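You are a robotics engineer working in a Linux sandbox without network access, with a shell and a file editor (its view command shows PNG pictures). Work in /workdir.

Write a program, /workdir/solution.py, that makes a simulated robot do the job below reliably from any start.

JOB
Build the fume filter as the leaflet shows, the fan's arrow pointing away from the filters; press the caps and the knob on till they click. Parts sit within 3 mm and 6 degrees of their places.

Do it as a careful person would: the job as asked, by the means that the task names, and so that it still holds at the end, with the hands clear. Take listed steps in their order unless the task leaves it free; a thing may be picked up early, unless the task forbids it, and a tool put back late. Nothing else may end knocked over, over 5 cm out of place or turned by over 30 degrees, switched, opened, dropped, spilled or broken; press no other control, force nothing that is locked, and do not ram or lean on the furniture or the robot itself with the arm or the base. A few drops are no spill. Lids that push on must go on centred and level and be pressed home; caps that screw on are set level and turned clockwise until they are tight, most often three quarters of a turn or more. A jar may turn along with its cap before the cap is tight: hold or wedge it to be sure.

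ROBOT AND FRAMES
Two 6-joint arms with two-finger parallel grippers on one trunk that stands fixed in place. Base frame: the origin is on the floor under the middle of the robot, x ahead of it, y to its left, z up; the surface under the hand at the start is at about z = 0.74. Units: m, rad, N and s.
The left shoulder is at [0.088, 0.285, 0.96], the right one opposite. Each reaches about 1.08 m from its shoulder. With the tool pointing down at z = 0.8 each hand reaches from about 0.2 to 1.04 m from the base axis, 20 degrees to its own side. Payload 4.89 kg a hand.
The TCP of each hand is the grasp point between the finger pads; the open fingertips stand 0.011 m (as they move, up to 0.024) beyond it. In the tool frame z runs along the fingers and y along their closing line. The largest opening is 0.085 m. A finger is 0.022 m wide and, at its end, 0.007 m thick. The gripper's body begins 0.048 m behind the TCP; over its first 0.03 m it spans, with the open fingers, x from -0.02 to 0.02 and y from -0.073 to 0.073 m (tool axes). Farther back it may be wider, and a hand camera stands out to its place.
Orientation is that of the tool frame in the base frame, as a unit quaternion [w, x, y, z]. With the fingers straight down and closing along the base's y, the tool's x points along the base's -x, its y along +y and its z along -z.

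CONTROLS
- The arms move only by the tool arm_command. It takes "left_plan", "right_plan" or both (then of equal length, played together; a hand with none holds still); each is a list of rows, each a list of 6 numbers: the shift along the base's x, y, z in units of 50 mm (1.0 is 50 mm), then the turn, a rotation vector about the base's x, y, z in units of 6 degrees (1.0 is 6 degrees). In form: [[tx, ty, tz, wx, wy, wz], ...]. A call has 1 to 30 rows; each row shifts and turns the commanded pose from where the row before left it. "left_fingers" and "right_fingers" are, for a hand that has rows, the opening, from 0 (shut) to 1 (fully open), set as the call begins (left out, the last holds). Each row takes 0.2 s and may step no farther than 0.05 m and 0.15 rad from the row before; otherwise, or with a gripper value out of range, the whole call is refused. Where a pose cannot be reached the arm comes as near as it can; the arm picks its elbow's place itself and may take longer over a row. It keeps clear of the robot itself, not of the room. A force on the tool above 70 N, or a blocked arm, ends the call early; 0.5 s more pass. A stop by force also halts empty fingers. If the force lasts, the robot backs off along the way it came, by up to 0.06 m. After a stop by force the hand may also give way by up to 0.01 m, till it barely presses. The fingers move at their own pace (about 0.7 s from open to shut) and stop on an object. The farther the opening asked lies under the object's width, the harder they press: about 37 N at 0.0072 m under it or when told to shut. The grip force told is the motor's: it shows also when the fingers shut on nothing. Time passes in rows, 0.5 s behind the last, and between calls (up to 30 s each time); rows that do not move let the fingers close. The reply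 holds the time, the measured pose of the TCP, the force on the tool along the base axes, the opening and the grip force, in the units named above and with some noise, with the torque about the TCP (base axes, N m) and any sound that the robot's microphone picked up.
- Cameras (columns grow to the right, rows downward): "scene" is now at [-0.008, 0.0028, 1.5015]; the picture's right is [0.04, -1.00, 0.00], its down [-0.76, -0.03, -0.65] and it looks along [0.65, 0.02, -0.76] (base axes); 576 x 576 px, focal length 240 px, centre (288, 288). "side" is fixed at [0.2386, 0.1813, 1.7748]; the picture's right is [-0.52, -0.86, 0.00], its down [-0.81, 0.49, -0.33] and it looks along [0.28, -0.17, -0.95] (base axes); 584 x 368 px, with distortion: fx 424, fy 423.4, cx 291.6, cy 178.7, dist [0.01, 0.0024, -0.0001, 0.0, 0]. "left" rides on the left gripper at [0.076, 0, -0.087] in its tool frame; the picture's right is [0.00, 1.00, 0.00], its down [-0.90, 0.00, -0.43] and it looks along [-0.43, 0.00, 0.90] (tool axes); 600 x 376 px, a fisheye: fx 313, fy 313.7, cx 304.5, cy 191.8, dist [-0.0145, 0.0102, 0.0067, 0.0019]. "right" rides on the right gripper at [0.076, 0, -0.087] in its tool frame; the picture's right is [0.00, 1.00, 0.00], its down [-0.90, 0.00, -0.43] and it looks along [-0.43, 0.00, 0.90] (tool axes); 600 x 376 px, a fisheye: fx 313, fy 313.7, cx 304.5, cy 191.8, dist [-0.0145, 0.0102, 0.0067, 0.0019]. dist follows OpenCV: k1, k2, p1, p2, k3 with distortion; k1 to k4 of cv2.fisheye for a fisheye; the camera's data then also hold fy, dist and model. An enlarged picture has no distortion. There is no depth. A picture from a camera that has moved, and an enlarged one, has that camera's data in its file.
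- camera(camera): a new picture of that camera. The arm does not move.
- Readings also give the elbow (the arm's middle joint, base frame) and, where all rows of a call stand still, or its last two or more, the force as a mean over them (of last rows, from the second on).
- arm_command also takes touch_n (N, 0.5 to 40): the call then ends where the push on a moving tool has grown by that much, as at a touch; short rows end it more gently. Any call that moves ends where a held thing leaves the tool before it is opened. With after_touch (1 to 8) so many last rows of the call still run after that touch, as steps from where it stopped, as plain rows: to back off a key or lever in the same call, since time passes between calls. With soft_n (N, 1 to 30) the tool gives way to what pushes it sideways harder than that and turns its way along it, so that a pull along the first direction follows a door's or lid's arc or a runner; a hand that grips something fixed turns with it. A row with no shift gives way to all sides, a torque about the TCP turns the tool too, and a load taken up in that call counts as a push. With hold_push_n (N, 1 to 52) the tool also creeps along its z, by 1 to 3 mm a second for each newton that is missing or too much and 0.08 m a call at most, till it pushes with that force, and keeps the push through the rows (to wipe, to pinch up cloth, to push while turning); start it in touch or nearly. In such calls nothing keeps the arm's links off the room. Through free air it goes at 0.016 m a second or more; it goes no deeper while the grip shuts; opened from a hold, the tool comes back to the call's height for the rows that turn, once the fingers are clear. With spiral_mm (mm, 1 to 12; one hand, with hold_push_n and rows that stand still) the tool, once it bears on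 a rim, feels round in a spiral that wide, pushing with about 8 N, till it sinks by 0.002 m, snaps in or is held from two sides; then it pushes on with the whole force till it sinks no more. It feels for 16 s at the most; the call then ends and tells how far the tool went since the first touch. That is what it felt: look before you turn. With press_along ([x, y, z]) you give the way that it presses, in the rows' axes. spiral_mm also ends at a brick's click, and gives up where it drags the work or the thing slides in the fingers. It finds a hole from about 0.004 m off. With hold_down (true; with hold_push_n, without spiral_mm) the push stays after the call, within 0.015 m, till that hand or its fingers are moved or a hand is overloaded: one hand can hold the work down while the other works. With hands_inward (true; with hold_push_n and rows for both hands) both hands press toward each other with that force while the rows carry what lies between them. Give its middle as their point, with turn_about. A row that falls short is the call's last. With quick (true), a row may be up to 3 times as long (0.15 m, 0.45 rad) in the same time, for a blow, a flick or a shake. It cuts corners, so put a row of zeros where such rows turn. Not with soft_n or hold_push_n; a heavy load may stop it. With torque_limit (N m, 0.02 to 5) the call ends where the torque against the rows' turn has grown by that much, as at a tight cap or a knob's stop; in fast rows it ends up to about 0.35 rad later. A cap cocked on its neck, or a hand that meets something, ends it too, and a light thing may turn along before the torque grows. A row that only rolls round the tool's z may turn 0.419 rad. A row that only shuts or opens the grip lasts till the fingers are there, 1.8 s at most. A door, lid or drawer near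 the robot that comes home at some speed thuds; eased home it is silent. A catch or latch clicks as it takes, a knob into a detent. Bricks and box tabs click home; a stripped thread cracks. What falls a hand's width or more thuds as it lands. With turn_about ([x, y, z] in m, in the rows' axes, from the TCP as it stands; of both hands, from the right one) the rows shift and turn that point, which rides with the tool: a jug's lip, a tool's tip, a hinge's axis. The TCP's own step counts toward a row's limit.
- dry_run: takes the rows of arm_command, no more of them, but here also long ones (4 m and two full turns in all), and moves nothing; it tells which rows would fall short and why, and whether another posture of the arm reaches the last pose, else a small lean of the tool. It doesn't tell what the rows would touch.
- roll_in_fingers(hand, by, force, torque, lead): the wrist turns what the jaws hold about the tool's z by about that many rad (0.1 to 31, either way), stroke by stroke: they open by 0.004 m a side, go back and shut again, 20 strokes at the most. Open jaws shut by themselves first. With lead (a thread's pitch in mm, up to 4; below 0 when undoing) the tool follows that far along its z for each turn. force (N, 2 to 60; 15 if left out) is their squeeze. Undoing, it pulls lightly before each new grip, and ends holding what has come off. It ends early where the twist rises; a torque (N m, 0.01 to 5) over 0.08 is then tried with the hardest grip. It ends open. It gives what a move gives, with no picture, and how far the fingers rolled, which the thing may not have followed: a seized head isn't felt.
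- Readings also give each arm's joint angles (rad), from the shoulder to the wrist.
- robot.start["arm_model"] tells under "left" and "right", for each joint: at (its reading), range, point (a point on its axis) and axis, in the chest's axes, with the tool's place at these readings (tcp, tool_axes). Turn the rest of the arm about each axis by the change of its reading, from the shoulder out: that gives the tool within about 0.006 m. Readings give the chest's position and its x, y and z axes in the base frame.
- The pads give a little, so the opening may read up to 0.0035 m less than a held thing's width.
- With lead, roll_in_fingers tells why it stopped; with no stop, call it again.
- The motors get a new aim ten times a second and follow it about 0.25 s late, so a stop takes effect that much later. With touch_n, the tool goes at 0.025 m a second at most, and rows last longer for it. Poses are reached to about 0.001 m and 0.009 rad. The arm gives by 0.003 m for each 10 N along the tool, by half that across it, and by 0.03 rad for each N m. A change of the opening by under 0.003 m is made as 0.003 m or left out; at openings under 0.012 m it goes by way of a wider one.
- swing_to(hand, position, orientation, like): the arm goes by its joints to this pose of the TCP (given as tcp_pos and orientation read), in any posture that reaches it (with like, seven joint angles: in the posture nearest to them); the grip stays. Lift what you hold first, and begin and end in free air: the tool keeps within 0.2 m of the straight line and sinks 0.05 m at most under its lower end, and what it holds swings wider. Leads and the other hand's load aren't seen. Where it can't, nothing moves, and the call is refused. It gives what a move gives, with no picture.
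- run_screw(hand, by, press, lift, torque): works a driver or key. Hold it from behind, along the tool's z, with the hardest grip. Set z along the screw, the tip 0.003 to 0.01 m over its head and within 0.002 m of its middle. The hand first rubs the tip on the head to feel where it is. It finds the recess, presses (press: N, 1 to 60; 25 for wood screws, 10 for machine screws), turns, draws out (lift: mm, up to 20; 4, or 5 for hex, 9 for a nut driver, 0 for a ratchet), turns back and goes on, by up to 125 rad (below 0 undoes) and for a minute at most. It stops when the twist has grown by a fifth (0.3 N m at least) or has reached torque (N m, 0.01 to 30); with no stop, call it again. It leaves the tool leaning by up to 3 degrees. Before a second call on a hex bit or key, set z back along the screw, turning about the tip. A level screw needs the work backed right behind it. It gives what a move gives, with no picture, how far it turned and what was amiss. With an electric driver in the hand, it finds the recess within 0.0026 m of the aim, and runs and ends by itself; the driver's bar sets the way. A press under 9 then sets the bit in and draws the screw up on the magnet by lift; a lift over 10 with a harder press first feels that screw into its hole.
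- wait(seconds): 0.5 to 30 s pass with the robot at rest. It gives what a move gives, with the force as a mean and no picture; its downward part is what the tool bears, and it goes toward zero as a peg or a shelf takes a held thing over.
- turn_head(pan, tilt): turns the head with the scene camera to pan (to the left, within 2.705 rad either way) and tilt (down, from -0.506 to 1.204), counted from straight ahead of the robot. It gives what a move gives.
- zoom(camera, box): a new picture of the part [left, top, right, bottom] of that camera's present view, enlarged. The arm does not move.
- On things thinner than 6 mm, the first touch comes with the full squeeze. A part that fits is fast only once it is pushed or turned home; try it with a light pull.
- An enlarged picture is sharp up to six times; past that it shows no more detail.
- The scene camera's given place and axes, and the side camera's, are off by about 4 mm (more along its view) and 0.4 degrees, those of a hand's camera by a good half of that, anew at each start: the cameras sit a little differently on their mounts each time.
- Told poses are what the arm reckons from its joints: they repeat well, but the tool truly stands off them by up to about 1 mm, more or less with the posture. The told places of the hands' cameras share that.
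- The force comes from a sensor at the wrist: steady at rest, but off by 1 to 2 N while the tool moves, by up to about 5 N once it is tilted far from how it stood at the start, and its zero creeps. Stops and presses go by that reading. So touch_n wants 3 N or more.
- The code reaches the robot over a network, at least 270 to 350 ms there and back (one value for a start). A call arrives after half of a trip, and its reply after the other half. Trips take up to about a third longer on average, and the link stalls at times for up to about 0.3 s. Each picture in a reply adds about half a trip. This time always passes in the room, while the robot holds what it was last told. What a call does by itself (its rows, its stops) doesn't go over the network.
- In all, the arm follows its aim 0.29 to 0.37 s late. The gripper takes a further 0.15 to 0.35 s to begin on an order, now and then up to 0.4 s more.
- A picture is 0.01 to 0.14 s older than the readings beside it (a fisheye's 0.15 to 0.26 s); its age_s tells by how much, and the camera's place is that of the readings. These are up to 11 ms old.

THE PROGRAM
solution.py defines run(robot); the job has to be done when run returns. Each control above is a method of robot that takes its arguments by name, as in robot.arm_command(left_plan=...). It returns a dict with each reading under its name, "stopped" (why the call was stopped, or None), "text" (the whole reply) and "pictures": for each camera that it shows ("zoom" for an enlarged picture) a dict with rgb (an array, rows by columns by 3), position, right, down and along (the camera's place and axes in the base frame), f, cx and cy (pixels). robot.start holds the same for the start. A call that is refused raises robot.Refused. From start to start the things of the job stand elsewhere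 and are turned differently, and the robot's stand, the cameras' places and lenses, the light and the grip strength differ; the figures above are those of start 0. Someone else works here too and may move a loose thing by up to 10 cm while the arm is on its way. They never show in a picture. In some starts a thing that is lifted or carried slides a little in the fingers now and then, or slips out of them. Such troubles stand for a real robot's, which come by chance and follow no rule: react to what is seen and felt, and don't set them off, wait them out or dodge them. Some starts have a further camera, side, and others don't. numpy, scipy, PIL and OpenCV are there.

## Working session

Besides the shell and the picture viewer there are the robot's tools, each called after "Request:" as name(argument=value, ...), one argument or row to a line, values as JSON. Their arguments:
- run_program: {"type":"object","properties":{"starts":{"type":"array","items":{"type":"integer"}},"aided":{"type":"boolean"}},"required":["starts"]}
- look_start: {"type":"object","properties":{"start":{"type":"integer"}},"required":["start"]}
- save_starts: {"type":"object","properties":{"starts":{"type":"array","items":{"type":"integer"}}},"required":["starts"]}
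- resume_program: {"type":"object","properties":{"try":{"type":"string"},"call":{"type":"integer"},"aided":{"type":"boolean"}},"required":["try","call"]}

Start 0 reads:
t: 0.0
left_tcp_pos: [0.5969, 0.3927, 1.049]
left_orientation: [0.0, 0.0, 1.0, 0.0]
left_ft_force: [0.0, 0.0, 0.0]
left_ft_torque: [0.0, 0.0, 0.0]
left_opening: 0.0853
left_grasp_force: 0.2
left_joint angles: [-0.201, 0.093, 0.0, 1.716, 1.808, 1.571, -0.201]
left_elbow: [0.0999, 0.421, 1.3829]
right_tcp_pos: [0.5562, -0.0695, 1.0879]
right_orientation: [0.0, 0.0, 1.0, 0.0]
right_ft_force: [0.0, 0.0, 0.0]
right_ft_torque: [0.0, 0.0, 0.0]
right_opening: 0.0853
right_grasp_force: 0.0
right_joint angles: [0.393, 0.244, 0.0, 1.436, 1.681, 1.571, 0.393]
right_elbow: [0.152, -0.3742, 1.3721]
chest position: [-0.0, 0.0, 0.9602]
chest axes: [[1.0, 0.0, 0.0], [0.0, 1.0, 0.0], [0.0, 0.0, 1.0]]
head pan, tilt: [0.035, 0.867]
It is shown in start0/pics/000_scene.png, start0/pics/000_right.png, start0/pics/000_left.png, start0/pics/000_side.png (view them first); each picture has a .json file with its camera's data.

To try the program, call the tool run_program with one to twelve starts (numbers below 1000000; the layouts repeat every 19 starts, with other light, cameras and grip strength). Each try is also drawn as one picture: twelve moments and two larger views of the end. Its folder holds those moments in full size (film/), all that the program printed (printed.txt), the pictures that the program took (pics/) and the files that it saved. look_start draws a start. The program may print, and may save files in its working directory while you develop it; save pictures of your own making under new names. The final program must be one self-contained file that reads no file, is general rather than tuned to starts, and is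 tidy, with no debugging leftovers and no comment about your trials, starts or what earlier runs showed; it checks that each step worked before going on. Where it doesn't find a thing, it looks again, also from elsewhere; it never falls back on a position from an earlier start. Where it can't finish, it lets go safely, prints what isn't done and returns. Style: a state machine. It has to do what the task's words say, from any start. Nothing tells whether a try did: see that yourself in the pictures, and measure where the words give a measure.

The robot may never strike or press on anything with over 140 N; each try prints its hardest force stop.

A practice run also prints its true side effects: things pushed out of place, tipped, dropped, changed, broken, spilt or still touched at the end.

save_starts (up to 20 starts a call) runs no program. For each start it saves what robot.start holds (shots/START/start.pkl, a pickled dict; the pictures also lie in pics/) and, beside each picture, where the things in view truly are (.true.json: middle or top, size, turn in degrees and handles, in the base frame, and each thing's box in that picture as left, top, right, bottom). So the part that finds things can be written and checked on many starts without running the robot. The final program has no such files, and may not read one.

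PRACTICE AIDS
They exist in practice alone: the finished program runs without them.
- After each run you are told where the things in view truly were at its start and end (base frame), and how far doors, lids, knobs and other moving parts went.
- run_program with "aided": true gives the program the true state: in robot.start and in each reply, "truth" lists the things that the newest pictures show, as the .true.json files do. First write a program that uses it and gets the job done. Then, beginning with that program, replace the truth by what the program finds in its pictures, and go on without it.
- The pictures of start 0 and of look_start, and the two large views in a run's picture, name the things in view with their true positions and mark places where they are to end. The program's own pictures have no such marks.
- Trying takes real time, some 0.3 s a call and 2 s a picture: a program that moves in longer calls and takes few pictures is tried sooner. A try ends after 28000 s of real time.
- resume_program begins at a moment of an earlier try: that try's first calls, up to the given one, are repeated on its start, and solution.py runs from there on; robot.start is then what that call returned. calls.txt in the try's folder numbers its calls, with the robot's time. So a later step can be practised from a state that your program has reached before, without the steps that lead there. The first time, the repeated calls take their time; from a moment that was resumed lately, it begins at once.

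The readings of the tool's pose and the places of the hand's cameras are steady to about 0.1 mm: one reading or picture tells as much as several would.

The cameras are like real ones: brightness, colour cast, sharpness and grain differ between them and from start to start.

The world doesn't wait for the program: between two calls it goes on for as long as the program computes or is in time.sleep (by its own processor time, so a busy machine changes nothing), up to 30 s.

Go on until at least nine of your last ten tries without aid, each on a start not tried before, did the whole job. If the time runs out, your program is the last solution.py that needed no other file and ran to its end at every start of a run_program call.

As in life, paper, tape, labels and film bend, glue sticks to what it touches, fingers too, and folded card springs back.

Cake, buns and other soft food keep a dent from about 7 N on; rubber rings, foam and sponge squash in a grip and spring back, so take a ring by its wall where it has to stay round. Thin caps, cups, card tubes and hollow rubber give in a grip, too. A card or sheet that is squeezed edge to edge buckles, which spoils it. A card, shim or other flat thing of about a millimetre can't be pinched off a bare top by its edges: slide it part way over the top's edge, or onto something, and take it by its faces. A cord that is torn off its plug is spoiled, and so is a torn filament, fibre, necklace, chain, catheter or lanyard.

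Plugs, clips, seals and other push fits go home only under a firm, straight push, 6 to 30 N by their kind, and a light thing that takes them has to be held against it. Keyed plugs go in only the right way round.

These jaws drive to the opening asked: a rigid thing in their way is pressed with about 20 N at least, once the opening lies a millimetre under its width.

```bash
cd /workdir; ls -laR . | head -60; cat start0/pics/*.json; nproc; free -g; python3 -V; python3 -c "import cv2, scipy, numpy; print(cv2.__version__, scipy.__version__, numpy.__version__)"
```

```text
.:
total 16
drwxr-xr-x  4 agent agent 4096 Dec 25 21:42 .
drwxr-xr-x 22 root  root  4096 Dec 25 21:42 ..
drwxr-xr-x  2 agent agent 4096 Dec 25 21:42 pics
drwxr-xr-x  3 agent agent 4096 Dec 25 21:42 start0

./pics:
total 8
drwxr-xr-x 2 agent agent 4096 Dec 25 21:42 .
drwxr-xr-x 4 agent agent 4096 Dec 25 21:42 ..

./start0:
total 12
drwxr-xr-x 3 agent agent 4096 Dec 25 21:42 .
drwxr-xr-x 4 agent agent 4096 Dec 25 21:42 ..
drwxr-xr-x 2 agent agent 4096 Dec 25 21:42 pics

./start0/pics:
total 1596
drwxr-xr-x 2 agent agent   4096 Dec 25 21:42 .
drwxr-xr-x 3 agent agent   4096 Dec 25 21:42 ..
-rw-r--r-- 1 agent agent    271 Jan  1  1970 000_left.json
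-rw-r--r-- 1 agent agent 339383 Jan  1  1970 000_left.png
-rw-r--r-- 1 agent agent    272 Jan  1  1970 000_right.json
-rw-r--r-- 1 agent agent 373307 Jan  1  1970 000_right.png
-rw-r--r-- 1 agent agent    198 Jan  1  1970 000_scene.json
-rw-r--r-- 1 agent agent 484336 Jan  1  1970 000_scene.png
-rw-r--r-- 1 agent agent    271 Jan  1  1970 000_side.json
-rw-r--r-- 1 agent agent 404623 Jan  1  1970 000_side.png
{"position": [0.5202, 0.3919, 1.1354], "right": [-0.0006, 1.0, 0.0004], "down": [0.9028, 0.0003, 0.4301], "along": [0.4301, 0.0006, -0.9028], "f": 313.0, "cx": 304.5, "cy": 191.8, "fy": 313.7, "dist": [-0.0145, 0.0102, 0.0067, 0.0019], "model": "fisheye", "age_s": 0.174}{"position": [0.4811, -0.0693, 1.1744], "right": [-0.0007, 1.0, 0.0005], "down": [0.9026, 0.0004, 0.4304], "along": [0.4304, 0.0007, -0.9026], "f": 313.0, "cx": 304.5, "cy": 191.8, "fy": 313.7, "dist": [-0.0145, 0.0102, 0.0067, 0.0019], "model": "fisheye", "age_s": 0.211}{"position": [-0.008, 0.0028, 1.5015], "right": [0.0351, -0.9994, 0.0], "down": [-0.7622, -0.0268, -0.6468], "along": [0.6464, 0.0227, -0.7627], "f": 240.2, "cx": 288.0, "cy": 288.0, "age_s": 0.031}{"position": [0.2386, 0.1813, 1.7748], "right": [-0.5172, -0.8559, 0.0], "down": [-0.8093, 0.489, -0.3254], "along": [0.2785, -0.1683, -0.9456], "f": 424.0, "cx": 291.6, "cy": 178.7, "fy": 423.4, "dist": [0.01, 0.0024, -0.0001, 0.0, 0], "model": "radial", "age_s": 0.034}2
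               total        used        free      shared  buff/cache   available
Mem:               3           0           3           0           0           3
Swap:              0           0           0
Python 3.13.15
4.12.0 1.16.1 2.3.5
```

View /workdir/start0/pics/000_scene.png

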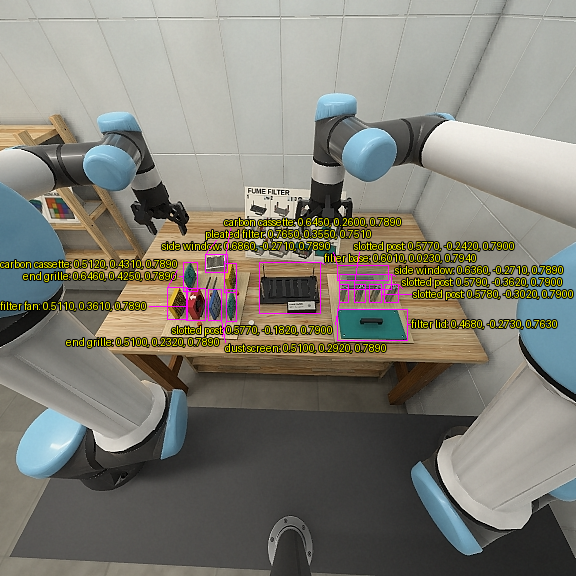

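View /workdir/start0/pics/000_right.png

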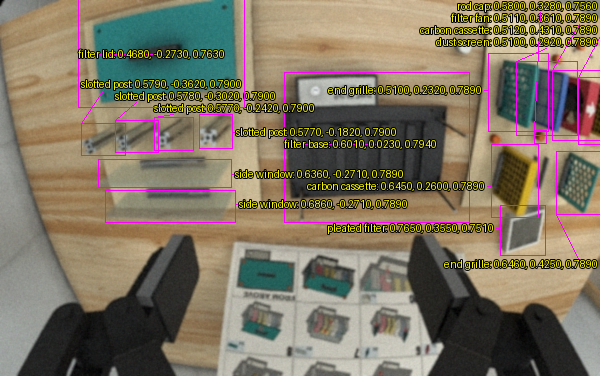

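View /workdir/start0/pics/000_left.png

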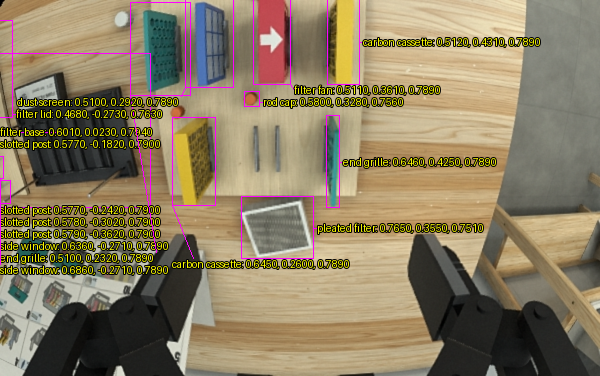

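View /workdir/start0/pics/000_side.png

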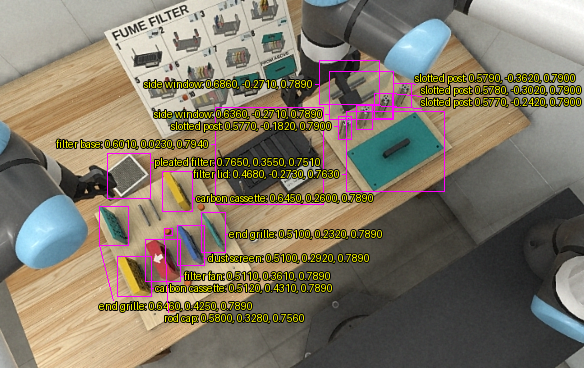

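Request:
save_starts(
  starts=[0,1,2,3,4,5,6,7,8,9,10,11,12,13,14,15,16,17,18],
)

```text
shots/0: start.pkl, pics/000_scene.true.json, pics/000_right.true.json, pics/000_left.true.json, pics/000_side.true.json
shots/1: start.pkl, pics/000_scene.true.json, pics/000_right.true.json, pics/000_left.true.json, pics/000_side.true.json
shots/2: start.pkl, pics/000_scene.true.json, pics/000_right.true.json, pics/000_left.true.json, pics/000_side.true.json
shots/3: start.pkl, pics/000_scene.true.json, pics/000_right.true.json, pics/000_left.true.json, pics/000_side.true.json
shots/4: start.pkl, pics/000_scene.true.json, pics/000_right.true.json, pics/000_left.true.json, pics/000_side.true.json
shots/5: start.pkl, pics/000_scene.true.json, pics/000_right.true.json, pics/000_left.true.json, pics/000_side.true.json
shots/6: start.pkl, pics/000_scene.true.json, pics/000_right.true.json, pics/000_left.true.json, pics/000_side.true.json
shots/7: start.pkl, pics/000_scene.true.json, pics/000_right.true.json, pics/000_left.true.json, pics/000_side.true.json
shots/8: start.pkl, pics/000_scene.true.json, pics/000_right.true.json, pics/000_left.true.json, pics/000_side.true.json
shots/9: start.pkl, pics/000_scene.true.json, pics/000_right.true.json, pics/000_left.true.json, pics/000_side.true.json
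shots/10: start.pkl, pics/000_scene.true.json, pics/000_right.true.json, pics/000_left.true.json, pics/000_side.true.json
shots/11: start.pkl, pics/000_scene.true.json, pics/000_right.true.json, pics/000_left.true.json, pics/000_side.true.json
shots/12: start.pkl, pics/000_scene.true.json, pics/000_right.true.json, pics/000_left.true.json, pics/000_side.true.json
shots/13: start.pkl, pics/000_scene.true.json, pics/000_right.true.json, pics/000_left.true.json, pics/000_side.true.json
shots/14: start.pkl, pics/000_scene.true.json, pics/000_right.true.json, pics/000_left.true.json, pics/000_side.true.json
shots/15: start.pkl, pics/000_scene.true.json, pics/000_right.true.json, pics/000_left.true.json, pics/000_side.true.json
shots/16: start.pkl, pics/000_scene.true.json, pics/000_right.true.json, pics/000_left.true.json, pics/000_side.true.json
shots/17: start.pkl, pics/000_scene.true.json, pics/000_right.true.json, pics/000_left.true.json, pics/000_side.true.json
shots/18: start.pkl, pics/000_scene.true.json, pics/000_right.true.json, pics/000_left.true.json, pics/000_side.true.json
```

```bash
cd /workdir; ls shots/0 shots/0/pics; for c in scene right left side; do echo $c; cat shots/0/pics/000_$c.true.json; echo; done; python3 -c "
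import pickle
d=pickle.load(open('shots/0/start.pkl','rb'))
for k,v in d.items():
    if k=='pictures':
        for c,p in v.items(): print(c,{a:(b if a!='rgb' else b.shape) for a,b in p.items()})
    else: print(k,v)
"
```

```text
shots/0:
pics
start.pkl

shots/0/pics:
000_left.json
000_left.png
000_left.true.json
000_right.json
000_right.png
000_right.true.json
000_scene.json
000_scene.png
000_scene.true.json
000_side.json
000_side.png
000_side.true.json
scene
{"time_s": 0.0, "things": [{"name": "filter base", "centre": [0.601, 0.023, 0.794], "size": [0.236, 0.18, 0.108], "yaw": -87.0, "tilt": 0, "foot_top_z": [0.74, 0.848], "box": [259, 262, 320, 313]}, {"name": "slotted post", "centre": [0.577, -0.182, 0.79], "size": [0.02, 0.02, 0.082], "yaw": -98.0, "tilt": 0, "foot_top_z": [0.749, 0.831], "box": [339, 284, 348, 302]}, {"name": "slotted post", "centre": [0.577, -0.242, 0.79], "size": [0.02, 0.02, 0.082], "yaw": -91.0, "tilt": 0, "foot_top_z": [0.749, 0.831], "box": [354, 284, 365, 302]}, {"name": "slotted post", "centre": [0.578, -0.302, 0.79], "size": [0.02, 0.02, 0.082], "yaw": -84.0, "tilt": 0, "foot_top_z": [0.749, 0.831], "box": [369, 284, 381, 302]}, {"name": "slotted post", "centre": [0.579, -0.362, 0.79], "size": [0.02, 0.02, 0.082], "yaw": -77.0, "tilt": 0, "foot_top_z": [0.749, 0.831], "box": [384, 284, 398, 302]}, {"name": "side window", "centre": [0.636, -0.271, 0.789], "size": [0.005, 0.188, 0.081], "yaw": 1.0, "tilt": 0, "foot_top_z": [0.749, 0.83], "box": [339, 274, 391, 289]}, {"name": "end grille", "centre": [0.51, 0.232, 0.789], "size": [0.005, 0.088, 0.081], "yaw": -91.0, "tilt": 0, "foot_top_z": [0.749, 0.83], "box": [226, 289, 236, 321]}, {"name": "side window", "centre": [0.686, -0.271, 0.789], "size": [0.005, 0.188, 0.081], "yaw": 1.0, "tilt":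 0, "foot_top_z": [0.749, 0.83], "box": [337, 265, 388, 280]}, {"name": "end grille", "centre": [0.646, 0.425, 0.789], "size": [0.005, 0.088, 0.081], "yaw": -91.0, "tilt": 0, "foot_top_z": [0.749, 0.83], "box": [183, 262, 197, 291]}, {"name": "dust screen", "centre": [0.51, 0.292, 0.789], "size": [0.01, 0.086, 0.08], "yaw": -91.0, "tilt": 0, "foot_top_z": [0.749, 0.829], "box": [208, 289, 221, 320]}, {"name": "pleated filter", "centre": [0.765, 0.355, 0.751], "size": [0.022, 0.086, 0.08], "yaw": 23.0, "tilt": 90, "foot_top_z": [0.74, 0.762], "box": [205, 254, 227, 272]}, {"name": "carbon cassette", "centre": [0.512, 0.431, 0.789], "size": [0.016, 0.086, 0.08], "yaw": -91.0, "tilt": 0, "foot_top_z": [0.749, 0.829], "box": [167, 287, 187, 319]}, {"name": "carbon cassette", "centre": [0.645, 0.26, 0.789], "size": [0.016, 0.086, 0.08], "yaw": -91.0, "tilt": 0, "foot_top_z": [0.749, 0.829], "box": [224, 263, 236, 292]}, {"name": "filter fan", "centre": [0.511, 0.361, 0.789], "size": [0.025, 0.086, 0.08], "yaw": 89.0, "tilt": 0, "foot_top_z": [0.749, 0.829], "box": [186, 288, 205, 320]}, {"name": "filter lid", "centre": [0.468, -0.273, 0.763], "size": [0.224, 0.124, 0.028], "yaw": -89.0, "tilt": 0, "foot_top_z": [0.749, 0.777], "box": [337, 309, 407, 340]}, {"name": "rod cap", "centre": [0.58, 0.328, 0.756], "size": [0.016, 0.016, 0.014], "yaw": 14.0, "tilt": 0, "foot_top_z": [0.749, 0.763]}]}
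right
{"time_s": 0.0, "things": [{"name": "filter base", "centre": [0.601, 0.023, 0.794], "size": [0.236, 0.18, 0.108], "yaw": -87.0, "tilt": 0, "foot_top_z": [0.74, 0.848], "box": [284, 72, 469, 222]}, {"name": "slotted post", "centre": [0.577, -0.182, 0.79], "size": [0.02, 0.02, 0.082], "yaw": -98.0, "tilt": 0, "foot_top_z": [0.749, 0.831], "box": [199, 114, 232, 148]}, {"name": "slotted post", "centre": [0.577, -0.242, 0.79], "size": [0.02, 0.02, 0.082], "yaw": -91.0, "tilt": 0, "foot_top_z": [0.749, 0.831], "box": [154, 117, 193, 150]}, {"name": "slotted post", "centre": [0.578, -0.302, 0.79], "size": [0.02, 0.02, 0.082], "yaw": -84.0, "tilt": 0, "foot_top_z": [0.749, 0.831], "box": [115, 120, 158, 152]}, {"name": "slotted post", "centre": [0.579, -0.362, 0.79], "size": [0.02, 0.02, 0.082], "yaw": -77.0, "tilt": 0, "foot_top_z": [0.749, 0.831], "box": [81, 123, 125, 155]}, {"name": "side window", "centre": [0.636, -0.271, 0.789], "size": [0.005, 0.188, 0.081], "yaw": 1.0, "tilt": 0, "foot_top_z": [0.749, 0.83], "box": [98, 159, 231, 187]}, {"name": "end grille", "centre": [0.51, 0.232, 0.789], "size": [0.005, 0.088, 0.081], "yaw": -91.0, "tilt": 0, "foot_top_z": [0.749, 0.83], "box": [488, 53, 548, 131]}, {"name": "side window", "centre": [0.686, -0.271, 0.789], "size": [0.005, 0.188, 0.081], "yaw": 1.0, "tilt": 0, "foot_top_z": [0.749, 0.83], "box": [105, 190, 235, 222]}, {"name": "end grille", "centre": [0.646, 0.425, 0.789], "size": [0.005, 0.088, 0.081], "yaw": -91.0, "tilt": 0, "foot_top_z": [0.749, 0.83], "box": [556, 151, 600, 214]}, {"name": "dust screen", "centre": [0.51, 0.292, 0.789], "size": [0.01, 0.086, 0.08], "yaw": -91.0, "tilt": 0, "foot_top_z": [0.749, 0.829], "box": [516, 61, 577, 135]}, {"name": "pleated filter", "centre": [0.765, 0.355, 0.751], "size":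 [0.022, 0.086, 0.08], "yaw": 23.0, "tilt": 90, "foot_top_z": [0.74, 0.762], "box": [500, 205, 545, 255]}, {"name": "carbon cassette", "centre": [0.512, 0.431, 0.789], "size": [0.016, 0.086, 0.08], "yaw": -91.0, "tilt": 0, "foot_top_z": [0.749, 0.829], "box": [578, 77, 628, 144]}, {"name": "carbon cassette", "centre": [0.645, 0.26, 0.789], "size": [0.016, 0.086, 0.08], "yaw": -91.0, "tilt": 0, "foot_top_z": [0.749, 0.829], "box": [491, 144, 538, 217]}, {"name": "filter fan", "centre": [0.511, 0.361, 0.789], "size": [0.025, 0.086, 0.08], "yaw": 89.0, "tilt": 0, "foot_top_z": [0.749, 0.829], "box": [552, 70, 607, 140]}, {"name": "filter lid", "centre": [0.468, -0.273, 0.763], "size": [0.224, 0.124, 0.028], "yaw": -89.0, "tilt": 0, "foot_top_z": [0.749, 0.777], "box": [78, -3, 244, 107]}, {"name": "rod cap", "centre": [0.58, 0.328, 0.756], "size": [0.016, 0.016, 0.014], "yaw": 14.0, "tilt": 0, "foot_top_z": [0.749, 0.763], "box": [534, 130, 546, 143]}]}
left
{"time_s": 0.0, "things": [{"name": "filter base", "centre": [0.601, 0.023, 0.794], "size": [0.236, 0.18, 0.108], "yaw": -87.0, "tilt": 0, "foot_top_z": [0.74, 0.848], "box": [-21, 53, 150, 207]}, {"name": "slotted post", "centre": [0.577, -0.182, 0.79], "size": [0.02, 0.02, 0.082], "yaw": -98.0, "tilt": 0, "foot_top_z": [0.749, 0.831], "box": [-45, 121, -1, 150]}, {"name": "slotted post", "centre": [0.577, -0.242, 0.79], "size": [0.02, 0.02, 0.082], "yaw": -91.0, "tilt": 0, "foot_top_z": [0.749, 0.831], "box": [-56, 126, -20, 151]}, {"name": "slotted post", "centre": [0.578, -0.302, 0.79], "size": [0.02, 0.02, 0.082], "yaw": -84.0, "tilt": 0, "foot_top_z": [0.749, 0.831], "box": [-55, 129, -34, 139]}, {"name": "slotted post", "centre": [0.579, -0.362, 0.79], "size": [0.02, 0.02, 0.082], "yaw": -77.0, "tilt": 0, "foot_top_z":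 [0.749, 0.831], "box": [-54, 132, -46, 137]}, {"name": "side window", "centre": [0.636, -0.271, 0.789], "size": [0.005, 0.188, 0.081], "yaw": 1.0, "tilt": 0, "foot_top_z": [0.749, 0.83], "box": [-57, 156, 3, 178]}, {"name": "end grille", "centre": [0.51, 0.232, 0.789], "size": [0.005, 0.088, 0.081], "yaw": -91.0, "tilt": 0, "foot_top_z": [0.749, 0.83], "box": [130, 2, 190, 95]}, {"name": "side window", "centre": [0.686, -0.271, 0.789], "size": [0.005, 0.188, 0.081], "yaw": 1.0, "tilt": 0, "foot_top_z": [0.749, 0.83], "box": [-57, 180, 10, 203]}, {"name": "end grille", "centre": [0.646, 0.425, 0.789], "size": [0.005, 0.088, 0.081], "yaw": -91.0, "tilt": 0, "foot_top_z": [0.749, 0.83], "box": [326, 115, 339, 207]}, {"name": "dust screen", "centre": [0.51, 0.292, 0.789], "size": [0.01, 0.086, 0.08], "yaw": -91.0, "tilt": 0, "foot_top_z": [0.749, 0.829], "box": [185, -2, 233, 87]}, {"name": "pleated filter", "centre": [0.765, 0.355, 0.751], "size": [0.022, 0.086, 0.08], "yaw": 23.0, "tilt": 90, "foot_top_z": [0.74, 0.762], "box": [241, 196, 313, 258]}, {"name": "carbon cassette", "centre": [0.512, 0.431, 0.789], "size": [0.016, 0.086, 0.08], "yaw": -91.0, "tilt": 0, "foot_top_z": [0.749, 0.829], "box": [327, -3, 359, 84]}, {"name": "carbon cassette", "centre": [0.645, 0.26, 0.789], "size": [0.016, 0.086, 0.08], "yaw": -91.0, "tilt": 0, "foot_top_z": [0.749, 0.829], "box": [172, 117, 215, 205]}, {"name": "filter fan", "centre": [0.511, 0.361, 0.789], "size": [0.025, 0.086, 0.08], "yaw": 89.0, "tilt": 0, "foot_top_z": [0.749, 0.829], "box": [253, -4, 290, 84]}, {"name": "filter lid", "centre": [0.468, -0.273, 0.763], "size": [0.224, 0.124, 0.028], "yaw": -89.0, "tilt": 0, "foot_top_z": [0.749, 0.777], "box": [-52, 20, 12, 117]}, {"name": "rod cap", "centre": [0.58, 0.328, 0.756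], "size": [0.016, 0.016, 0.014], "yaw": 14.0, "tilt": 0, "foot_top_z": [0.749, 0.763], "box": [244, 91, 259, 106]}]}
side
{"time_s": 0.0, "things": [{"name": "filter base", "centre": [0.601, 0.023, 0.794], "size": [0.236, 0.18, 0.108], "yaw": -87.0, "tilt": 0, "foot_top_z": [0.74, 0.848], "box": [215, 107, 323, 204]}, {"name": "slotted post", "centre": [0.577, -0.182, 0.79], "size": [0.02, 0.02, 0.082], "yaw": -98.0, "tilt": 0, "foot_top_z": [0.749, 0.831], "box": [338, 116, 351, 139]}, {"name": "slotted post", "centre": [0.577, -0.242, 0.79], "size": [0.02, 0.02, 0.082], "yaw": -91.0, "tilt": 0, "foot_top_z": [0.749, 0.831], "box": [356, 105, 372, 129]}, {"name": "slotted post", "centre": [0.578, -0.302, 0.79], "size": [0.02, 0.02, 0.082], "yaw": -84.0, "tilt": 0, "foot_top_z": [0.749, 0.831], "box": [374, 93, 392, 118]}, {"name": "slotted post", "centre": [0.579, -0.362, 0.79], "size": [0.02, 0.02, 0.082], "yaw": -77.0, "tilt": 0, "foot_top_z": [0.749, 0.831], "box": [393, 83, 411, 107]}, {"name": "side window", "centre": [0.636, -0.271, 0.789], "size": [0.005, 0.188, 0.081], "yaw": 1.0, "tilt": 0, "foot_top_z": [0.749, 0.83], "box": [329, 71, 393, 119]}, {"name": "end grille", "centre": [0.51, 0.232, 0.789], "size": [0.005, 0.088, 0.081], "yaw": -91.0, "tilt": 0, "foot_top_z": [0.749, 0.83], "box": [201, 212, 225, 252]}, {"name": "side window", "centre": [0.686, -0.271, 0.789], "size": [0.005, 0.188, 0.081], "yaw": 1.0, "tilt": 0, "foot_top_z": [0.749, 0.83], "box": [319, 60, 379, 104]}, {"name": "end grille", "centre": [0.646, 0.425, 0.789], "size": [0.005, 0.088, 0.081], "yaw": -91.0, "tilt": 0, "foot_top_z": [0.749, 0.83], "box": [99, 206, 128, 245]}, {"name": "dust screen", "centre": [0.51, 0.292, 0.789], "size": [0.01, 0.086, 0.08], "yaw": -91.0, "tilt": 0, "foot_top_z":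 [0.749, 0.829], "box": [177, 225, 204, 265]}, {"name": "pleated filter", "centre": [0.765, 0.355, 0.751], "size": [0.022, 0.086, 0.08], "yaw": 23.0, "tilt": 90, "foot_top_z": [0.74, 0.762], "box": [107, 153, 150, 198]}, {"name": "carbon cassette", "centre": [0.512, 0.431, 0.789], "size": [0.016, 0.086, 0.08], "yaw": -91.0, "tilt": 0, "foot_top_z": [0.749, 0.829], "box": [117, 256, 151, 296]}, {"name": "carbon cassette", "centre": [0.645, 0.26, 0.789], "size": [0.016, 0.086, 0.08], "yaw": -91.0, "tilt": 0, "foot_top_z": [0.749, 0.829], "box": [162, 171, 192, 211]}, {"name": "filter fan", "centre": [0.511, 0.361, 0.789], "size": [0.025, 0.086, 0.08], "yaw": 89.0, "tilt": 0, "foot_top_z": [0.749, 0.829], "box": [145, 239, 180, 281]}, {"name": "filter lid", "centre": [0.468, -0.273, 0.763], "size": [0.224, 0.124, 0.028], "yaw": -89.0, "tilt": 0, "foot_top_z": [0.749, 0.777], "box": [346, 111, 444, 191]}, {"name": "rod cap", "centre": [0.58, 0.328, 0.756], "size": [0.016, 0.016, 0.014], "yaw": 14.0, "tilt": 0, "foot_top_z": [0.749, 0.763], "box": [164, 228, 172, 235]}]}
stopped None
text t: 0.0
left_tcp_pos: [0.5969, 0.3927, 1.049]
left_orientation: [0.0, 0.0, 1.0, 0.0]
left_ft_force: [0.0, 0.0, 0.0]
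left_ft_torque: [0.0, 0.0, 0.0]
left_opening: 0.0853
left_grasp_force: 0.2
left_joint angles: [-0.201, 0.093, 0.0, 1.716, 1.808, 1.571, -0.201]
left_elbow: [0.0999, 0.421, 1.3829]
right_tcp_pos: [0.5562, -0.0695, 1.0879]
right_orientation: [0.0, 0.0, 1.0, 0.0]
right_ft_force: [0.0, 0.0, 0.0]
right_ft_torque: [0.0, 0.0, 0.0]
right_opening: 0.0853
right_grasp_force: 0.0
right_joint angles: [0.393, 0.244, 0.0, 1.436, 1.681, 1.571, 0.393]
right_elbow: [0.152, -0.3742, 1.3721]
chest position: [-0.0, 0.0, 0.9602]
chest axes: [[1.0, 0.0, 0.0], [0.0, 1.0, 0.0], [0.0, 0.0, 1.0]]
head pan, tilt: [0.035, 0.867]
t 0.0
left_tcp_pos [0.5969, 0.3927, 1.049]
left_orientation [0.0, 0.0, 1.0, 0.0]
left_ft_force [0.0, 0.0, 0.0]
left_ft_torque [0.0, 0.0, 0.0]
left_opening 0.0853
left_grasp_force 0.2
left_joint angles [-0.201, 0.093, 0.0, 1.716, 1.808, 1.571, -0.201]
left_elbow [0.0999, 0.421, 1.3829]
right_tcp_pos [0.5562, -0.0695, 1.0879]
right_orientation [0.0, 0.0, 1.0, 0.0]
right_ft_force [0.0, 0.0, 0.0]
right_ft_torque [0.0, 0.0, 0.0]
right_opening 0.0853
right_grasp_force 0.0
right_joint angles [0.393, 0.244, 0.0, 1.436, 1.681, 1.571, 0.393]
right_elbow [0.152, -0.3742, 1.3721]
chest position [-0.0, 0.0, 0.9602]
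chest axes [[1.0, 0.0, 0.0], [0.0, 1.0, 0.0], [0.0, 0.0, 1.0]]
head pan, tilt [0.035, 0.867]
scene {'position': array([-0.008 ,  0.0028,  1.5015]), 'right': array([ 0.0351, -0.9994,  0.    ]), 'down': array([-0.7622, -0.0268, -0.6468]), 'along': array([ 0.6464,  0.0227, -0.7627]), 'f': 240.2, 'cx': 288.0, 'cy': 288.0, 'age_s': 0.031, 'rgb': (576, 576, 3)}
right {'position': array([ 0.4811, -0.0693,  1.1744]), 'right': array([-7.e-04,  1.e+00,  5.e-04]), 'down': array([9.026e-01, 4.000e-04, 4.304e-01]), 'along': array([ 4.304e-01,  7.000e-04, -9.026e-01]), 'f': 313.0, 'cx': 304.5, 'cy': 191.8, 'fy': 313.7, 'dist': array([-0.0145,  0.0102,  0.0067,  0.0019]), 'model': 'fisheye', 'age_s': 0.211, 'rgb': (376, 600, 3)}
left {'position': array([0.5202, 0.3919, 1.1354]), 'right': array([-6.e-04,  1.e+00,  4.e-04]), 'down': array([9.028e-01, 3.000e-04, 4.301e-01]), 'along': array([ 4.301e-01,  6.000e-04, -9.028e-01]), 'f': 313.0, 'cx': 304.5, 'cy': 191.8, 'fy': 313.7, 'dist': array([-0.0145,  0.0102,  0.0067,  0.0019]), 'model': 'fisheye', 'age_s': 0.174, 'rgb': (376, 600, 3)}
side {'position': array([0.2386, 0.1813, 1.7748]), 'right': array([-0.5172, -0.8559,  0.    ]), 'down': array([-0.8093,  0.489 , -0.3254]), 'along': array([ 0.2785, -0.1683, -0.9456]), 'f': 424.0, 'cx': 291.6, 'cy': 178.7, 'fy': 423.4, 'dist': array([ 0.01  ,  0.0024, -0.0001,  0.    ,  0.    ]), 'model': 'radial', 'age_s': 0.034, 'rgb': (368, 584, 3)}
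arm_model {'left': {'at': [-0.20106, 0.09285, 0.0, 1.71531, 1.80816, 1.57062, -0.20124], 'range': [[-2.96706, 2.96706], [-1.65806, 1.95477], [0.0, 0.0], [0.03491, 2.86234], [-1.15192, 4.76475], [-2.96706, 2.96706], [-3.05433, 3.05433]], 'point': [[0.06, 0.42, 0.0], [0.0876, 0.2848, 0.0], [0.0876, 0.2848, 0.0], [0.1, 0.421, 0.4232], [0.4733, 0.4971, 0.331], [0.4987, 0.3727, 0.331], [0.5967, 0.3927, 0.231]], 'axis': [[0.0, 0.0, -1.0], [-0.1998, 0.9798, 0.0], [0.0, 0.0, 0.0], [-0.1998, 0.9798, 0.0], [0.1998, -0.9798, 0.0], [0.9798, 0.1998, 0.0002], [-0.0002, 0.0001, 1.0]], 'slides': [False, False, False, False, False, False, False], 'tcp': [0.5967, 0.3926, 0.089], 'tool_axes': [[-1.0, 0.0001, -0.0002], [0.0001, 1.0, -0.0001], [0.0002, -0.0001, -1.0]]}, 'right': {'at': [0.3927, 0.24417, 0.0, 1.43571, 1.6804, 1.5708, 0.39235], 'range': [[-2.96706, 2.96706], [-1.65806, 1.95477], [0.0, 0.0], [0.03491, 2.86234], [-1.15192, 4.76475], [-2.96706, 2.96706], [-3.05433, 3.05433]], 'point': [[0.06, -0.42, 0.0], [0.0072, -0.2925, 0.0], [0.0072, -0.2925, 0.0], [0.1523, -0.3742, 0.4124], [0.5123, -0.2251, 0.3697], [0.4637, -0.1078, 0.3697], [0.5561, -0.0695, 0.2698]], 'axis': [[0.0, 0.0, 1.0], [-0.3826, 0.9239, 0.0], [0.0, 0.0, 0.0], [-0.3826, 0.9239, 0.0], [0.3826, -0.9239, 0.0], [-0.9239, -0.3826, -0.0007], [0.0006, 0.0002, -1.0]], 'slides': [False, False, False, False, False, False, False], 'tcp': [0.5562, -0.0695, 0.1278], 'tool_axes': [[-1.0, -0.0003, -0.0006], [-0.0003, 1.0, 0.0002], [0.0006, 0.0002, -1.0]]}}
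```

```bash
cd /workdir; cat > tools_truth.py <<'EOF'
import json,glob,pickle,sys
def truth(s):
    seen={}
    for f in sorted(glob.glob(f'shots/{s}/pics/*.true.json')):
        for t in json.load(open(f))['things']:
            seen[(t['name'],tuple(t['centre']))]=t
    return sorted(seen.values(),key=lambda t:(t['name'],t['centre']))
if __name__=='__main__':
    for s in map(int,sys.argv[1:]):
        d=pickle.load(open(f'shots/{s}/start.pkl','rb'))
        print('==',s,d['left_tcp_pos'],d['right_tcp_pos'],d['chest position'],d['head pan, tilt'])
        for t in truth(s):
            print('  ',t['name'],t['centre'],t['size'],t['yaw'],t['tilt'],{k:v for k,v in t.items() if k not in('name','centre','size','yaw','tilt','box','foot_top_z')} or '')
EOF
python3 tools_truth.py 0 1 2 3 4 5
python3 - <<'EOF'
import pickle,cv2,numpy as np
ims=[]
for s in range(19):
    d=pickle.load(open(f'/workdir/shots/{s}/start.pkl','rb'))
    im=d['pictures']['scene']['rgb'][160:380,120:460]
    im=cv2.resize(im,None,fx=1.45,fy=1.45,interpolation=cv2.INTER_CUBIC).copy()
    cv2.putText(im,str(s),(5,20),0,0.7,(255,0,0),2)
    ims.append(im)
ims.append(ims[0]*0)
g=np.vstack([np.hstack(ims[i:i+4]) for i in range(0,20,4)])
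cv2.imwrite('/workdir/pics/all.png',g[:,:,::-1])
EOF
```

```text
== 0 [0.5969, 0.3927, 1.049] [0.5562, -0.0695, 1.0879] [-0.0, 0.0, 0.9602] [0.035, 0.867]
   carbon cassette [0.512, 0.431, 0.789] [0.016, 0.086, 0.08] -91.0 0 
   carbon cassette [0.645, 0.26, 0.789] [0.016, 0.086, 0.08] -91.0 0 
   dust screen [0.51, 0.292, 0.789] [0.01, 0.086, 0.08] -91.0 0 
   end grille [0.51, 0.232, 0.789] [0.005, 0.088, 0.081] -91.0 0 
   end grille [0.646, 0.425, 0.789] [0.005, 0.088, 0.081] -91.0 0 
   filter base [0.601, 0.023, 0.794] [0.236, 0.18, 0.108] -87.0 0 
   filter fan [0.511, 0.361, 0.789] [0.025, 0.086, 0.08] 89.0 0 
   filter lid [0.468, -0.273, 0.763] [0.224, 0.124, 0.028] -89.0 0 
   pleated filter [0.765, 0.355, 0.751] [0.022, 0.086, 0.08] 23.0 90 
   rod cap [0.58, 0.328, 0.756] [0.016, 0.016, 0.014] 14.0 0 
   side window [0.636, -0.271, 0.789] [0.005, 0.188, 0.081] 1.0 0 
   side window [0.686, -0.271, 0.789] [0.005, 0.188, 0.081] 1.0 0 
   slotted post [0.577, -0.242, 0.79] [0.02, 0.02, 0.082] -91.0 0 
   slotted post [0.577, -0.182, 0.79] [0.02, 0.02, 0.082] -98.0 0 
   slotted post [0.578, -0.302, 0.79] [0.02, 0.02, 0.082] -84.0 0 
   slotted post [0.579, -0.362, 0.79] [0.02, 0.02, 0.082] -77.0 0 
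== 1 [0.6046, 0.5208, 1.1284] [0.5523, -0.0959, 1.069] [-0.0001, 0.0001, 0.96] [0.051, 0.815]
   carbon cassette [0.659, 0.49, 0.789] [0.016, 0.086, 0.08] -91.0 0 
   carbon cassette [0.792, 0.319, 0.789] [0.016, 0.086, 0.08] -91.0 0 
   dust screen [0.657, 0.35, 0.789] [0.01, 0.086, 0.08] -91.0 0 
   end grille [0.657, 0.29, 0.789] [0.005, 0.088, 0.081] -91.0 0 
   end grille [0.794, 0.484, 0.789] [0.005, 0.088, 0.081] -91.0 0 
   filter base [0.736, 0.079, 0.794] [0.236, 0.18, 0.108] -4.0 0 
   filter fan [0.658, 0.42, 0.789] [0.025, 0.086, 0.08] 89.0 0 
   filter lid [0.602, -0.324, 0.763] [0.224, 0.124, 0.028] 98.0 0 
   pleated filter [0.831, 0.437, 0.789] [0.022, 0.086, 0.08] -91.0 0 
   rod cap [0.728, 0.458, 0.756] [0.016, 0.016, 0.014] 33.0 0 
   side window [0.787, -0.214, 0.789] [0.005, 0.188, 0.081] 0.0 0 
   side window [0.837, -0.214, 0.789] [0.005, 0.188, 0.081] 0.0 0 
   slotted post [0.729, -0.304, 0.79] [0.02, 0.02, 0.082] -78.0 0 
   slotted post [0.729, -0.244, 0.79] [0.02, 0.02, 0.082] -85.0 0 
   slotted post [0.729, -0.184, 0.79] [0.02, 0.02, 0.082] -92.0 0 
   slotted post [0.729, -0.124, 0.79] [0.02, 0.02, 0.082] -99.0 0 
== 2 [0.6744, 0.3306, 1.089] [0.5357, -0.1646, 1.0632] [-0.0001, 0.0, 0.96] [-0.105, 0.88]
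   carbon cassette [0.66, 0.375, 0.789] [0.016, 0.086, 0.08] -90.0 0 
   carbon cassette [0.795, 0.205, 0.789] [0.016, 0.086, 0.08] -90.0 0 
   dust screen [0.66, 0.235, 0.789] [0.01, 0.086, 0.08] -90.0 0 
   end grille [0.66, 0.175, 0.789] [0.005, 0.088, 0.081] -90.0 0 
   end grille [0.795, 0.37, 0.789] [0.005, 0.088, 0.081] -90.0 0 
   filter base [0.747, -0.013, 0.794] [0.236, 0.18, 0.108] -88.0 0 
   filter fan [0.66, 0.305, 0.789] [0.025, 0.086, 0.08] 90.0 0 
   filter lid [0.636, -0.307, 0.763] [0.224, 0.124, 0.028] -94.0 0 
   pleated filter [0.776, 0.326, 0.789] [0.022, 0.086, 0.08] 111.0 0 
   rod cap [0.57, 0.38, 0.756] [0.016, 0.016, 0.014] -90.0 0 
   side window [0.803, -0.318, 0.789] [0.005, 0.188, 0.081] -4.0 0 
   side window [0.853, -0.322, 0.789] [0.005, 0.188, 0.081] -4.0 0 
   slotted post [0.739, -0.404, 0.79] [0.02, 0.02, 0.082] -82.0 0 
   slotted post [0.743, -0.344, 0.79] [0.02, 0.02, 0.082] -89.0 0 
   slotted post [0.747, -0.284, 0.79] [0.02, 0.02, 0.082] -96.0 0 
   slotted post [0.751, -0.225, 0.79] [0.02, 0.02, 0.082] -103.0 0 
== 3 [0.5136, 0.3012, 1.0764] [0.5549, -0.0804, 1.0735] [-0.0001, 0.0001, 0.96] [-0.007, 0.56]
   carbon cassette [0.71, 0.425, 0.789] [0.016, 0.086, 0.08] -90.0 0 
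   carbon cassette [0.845, 0.255, 0.789] [0.016, 0.086, 0.08] -90.0 0 
   dust screen [0.71, 0.285, 0.789] [0.01, 0.086, 0.08] -90.0 0 
   end grille [0.71, 0.225, 0.789] [0.005, 0.088, 0.081] -90.0 0 
   end grille [0.845, 0.42, 0.789] [0.005, 0.088, 0.081] -90.0 0 
   filter base [0.806, 0.039, 0.794] [0.236, 0.18, 0.108] -82.0 0 
   filter fan [0.71, 0.355, 0.789] [0.025, 0.086, 0.08] 90.0 0 
   filter lid [0.682, -0.265, 0.763] [0.224, 0.124, 0.028] -86.0 0 
   pleated filter [0.845, 0.34, 0.789] [0.022, 0.086, 0.08] -90.0 0 
   rod cap [0.767, 0.316, 0.756] [0.016, 0.016, 0.014] -25.0 0 
   side window [0.85, -0.254, 0.789] [0.005, 0.188, 0.081] 4.0 0 
   side window [0.9, -0.251, 0.789] [0.005, 0.188, 0.081] 4.0 0 
   slotted post [0.786, -0.168, 0.79] [0.02, 0.02, 0.082] -95.0 0 
   slotted post [0.79, -0.228, 0.79] [0.02, 0.02, 0.082] -88.0 0 
   slotted post [0.794, -0.288, 0.79] [0.02, 0.02, 0.082] -81.0 0 
   slotted post [0.798, -0.348, 0.79] [0.02, 0.02, 0.082] -74.0 0 
== 4 [0.5962, 0.3628, 1.05] [0.6266, -0.1513, 1.0301] [0.0001, -0.0001, 0.9601] [0.091, 0.988]
   carbon cassette [0.56, 0.425, 0.789] [0.016, 0.086, 0.08] -90.0 0 
   carbon cassette [0.695, 0.255, 0.789] [0.016, 0.086, 0.08] -90.0 0 
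   dust screen [0.56, 0.285, 0.789] [0.01, 0.086, 0.08] -90.0 0 
   end grille [0.56, 0.225, 0.789] [0.005, 0.088, 0.081] -90.0 0 
   end grille [0.695, 0.42, 0.789] [0.005, 0.088, 0.081] -90.0 0 
   filter base [0.697, 0.026, 0.794] [0.236, 0.18, 0.108] -86.0 0 
   filter fan [0.56, 0.355, 0.789] [0.025, 0.086, 0.08] 90.0 0 
   filter lid [0.522, -0.276, 0.763] [0.224, 0.124, 0.028] -91.0 0 
   pleated filter [0.667, 0.384, 0.789] [0.022, 0.086, 0.08] 86.0 0 
   rod cap [0.658, 0.346, 0.756] [0.016, 0.016, 0.014] 94.0 0 
   side window [0.69, -0.279, 0.789] [0.005, 0.188, 0.081] -1.0 0 
   side window [0.74, -0.28, 0.789] [0.005, 0.188, 0.081] -1.0 0 
   slotted post [0.63, -0.368, 0.79] [0.02, 0.02, 0.082] -79.0 0 
   slotted post [0.632, -0.308, 0.79] [0.02, 0.02, 0.082] -86.0 0 
   slotted post [0.633, -0.248, 0.79] [0.02, 0.02, 0.082] -93.0 0 
   slotted post [0.634, -0.188, 0.79] [0.02, 0.02, 0.082] -100.0 0 
== 5 [0.6263, 0.3274, 1.0972] [0.5451, -0.135, 1.0611] [-0.0, -0.0001, 0.96] [-0.066, 0.757]
   carbon cassette [0.66, 0.375, 0.789] [0.016, 0.086, 0.08] -90.0 0 
   carbon cassette [0.795, 0.205, 0.789] [0.016, 0.086, 0.08] -90.0 0 
   dust screen [0.66, 0.235, 0.789] [0.01, 0.086, 0.08] -90.0 0 
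   end grille [0.66, 0.175, 0.789] [0.005, 0.088, 0.081] -90.0 0 
   end grille [0.795, 0.37, 0.789] [0.005, 0.088, 0.081] -90.0 0 
   filter base [0.753, -0.003, 0.794] [0.236, 0.18, 0.108] -171.0 0 
   filter fan [0.66, 0.305, 0.789] [0.025, 0.086, 0.08] 90.0 0 
   filter lid [0.638, -0.375, 0.763] [0.224, 0.124, 0.028] -90.0 0 
   pleated filter [0.874, 0.305, 0.788] [0.022, 0.086, 0.08] 71.0 12 
   rod cap [0.728, 0.378, 0.756] [0.016, 0.016, 0.014] 51.0 0 
   side window [0.805, -0.317, 0.789] [0.005, 0.188, 0.081] 1.0 0 
   side window [0.855, -0.317, 0.789] [0.005, 0.188, 0.081] 1.0 0 
   slotted post [0.747, -0.288, 0.79] [0.02, 0.02, 0.082] -91.0 0 
   slotted post [0.747, -0.228, 0.79] [0.02, 0.02, 0.082] -98.0 0 
   slotted post [0.748, -0.408, 0.79] [0.02, 0.02, 0.082] -77.0 0 
   slotted post [0.748, -0.348, 0.79] [0.02, 0.02, 0.082] -84.0 0 
```

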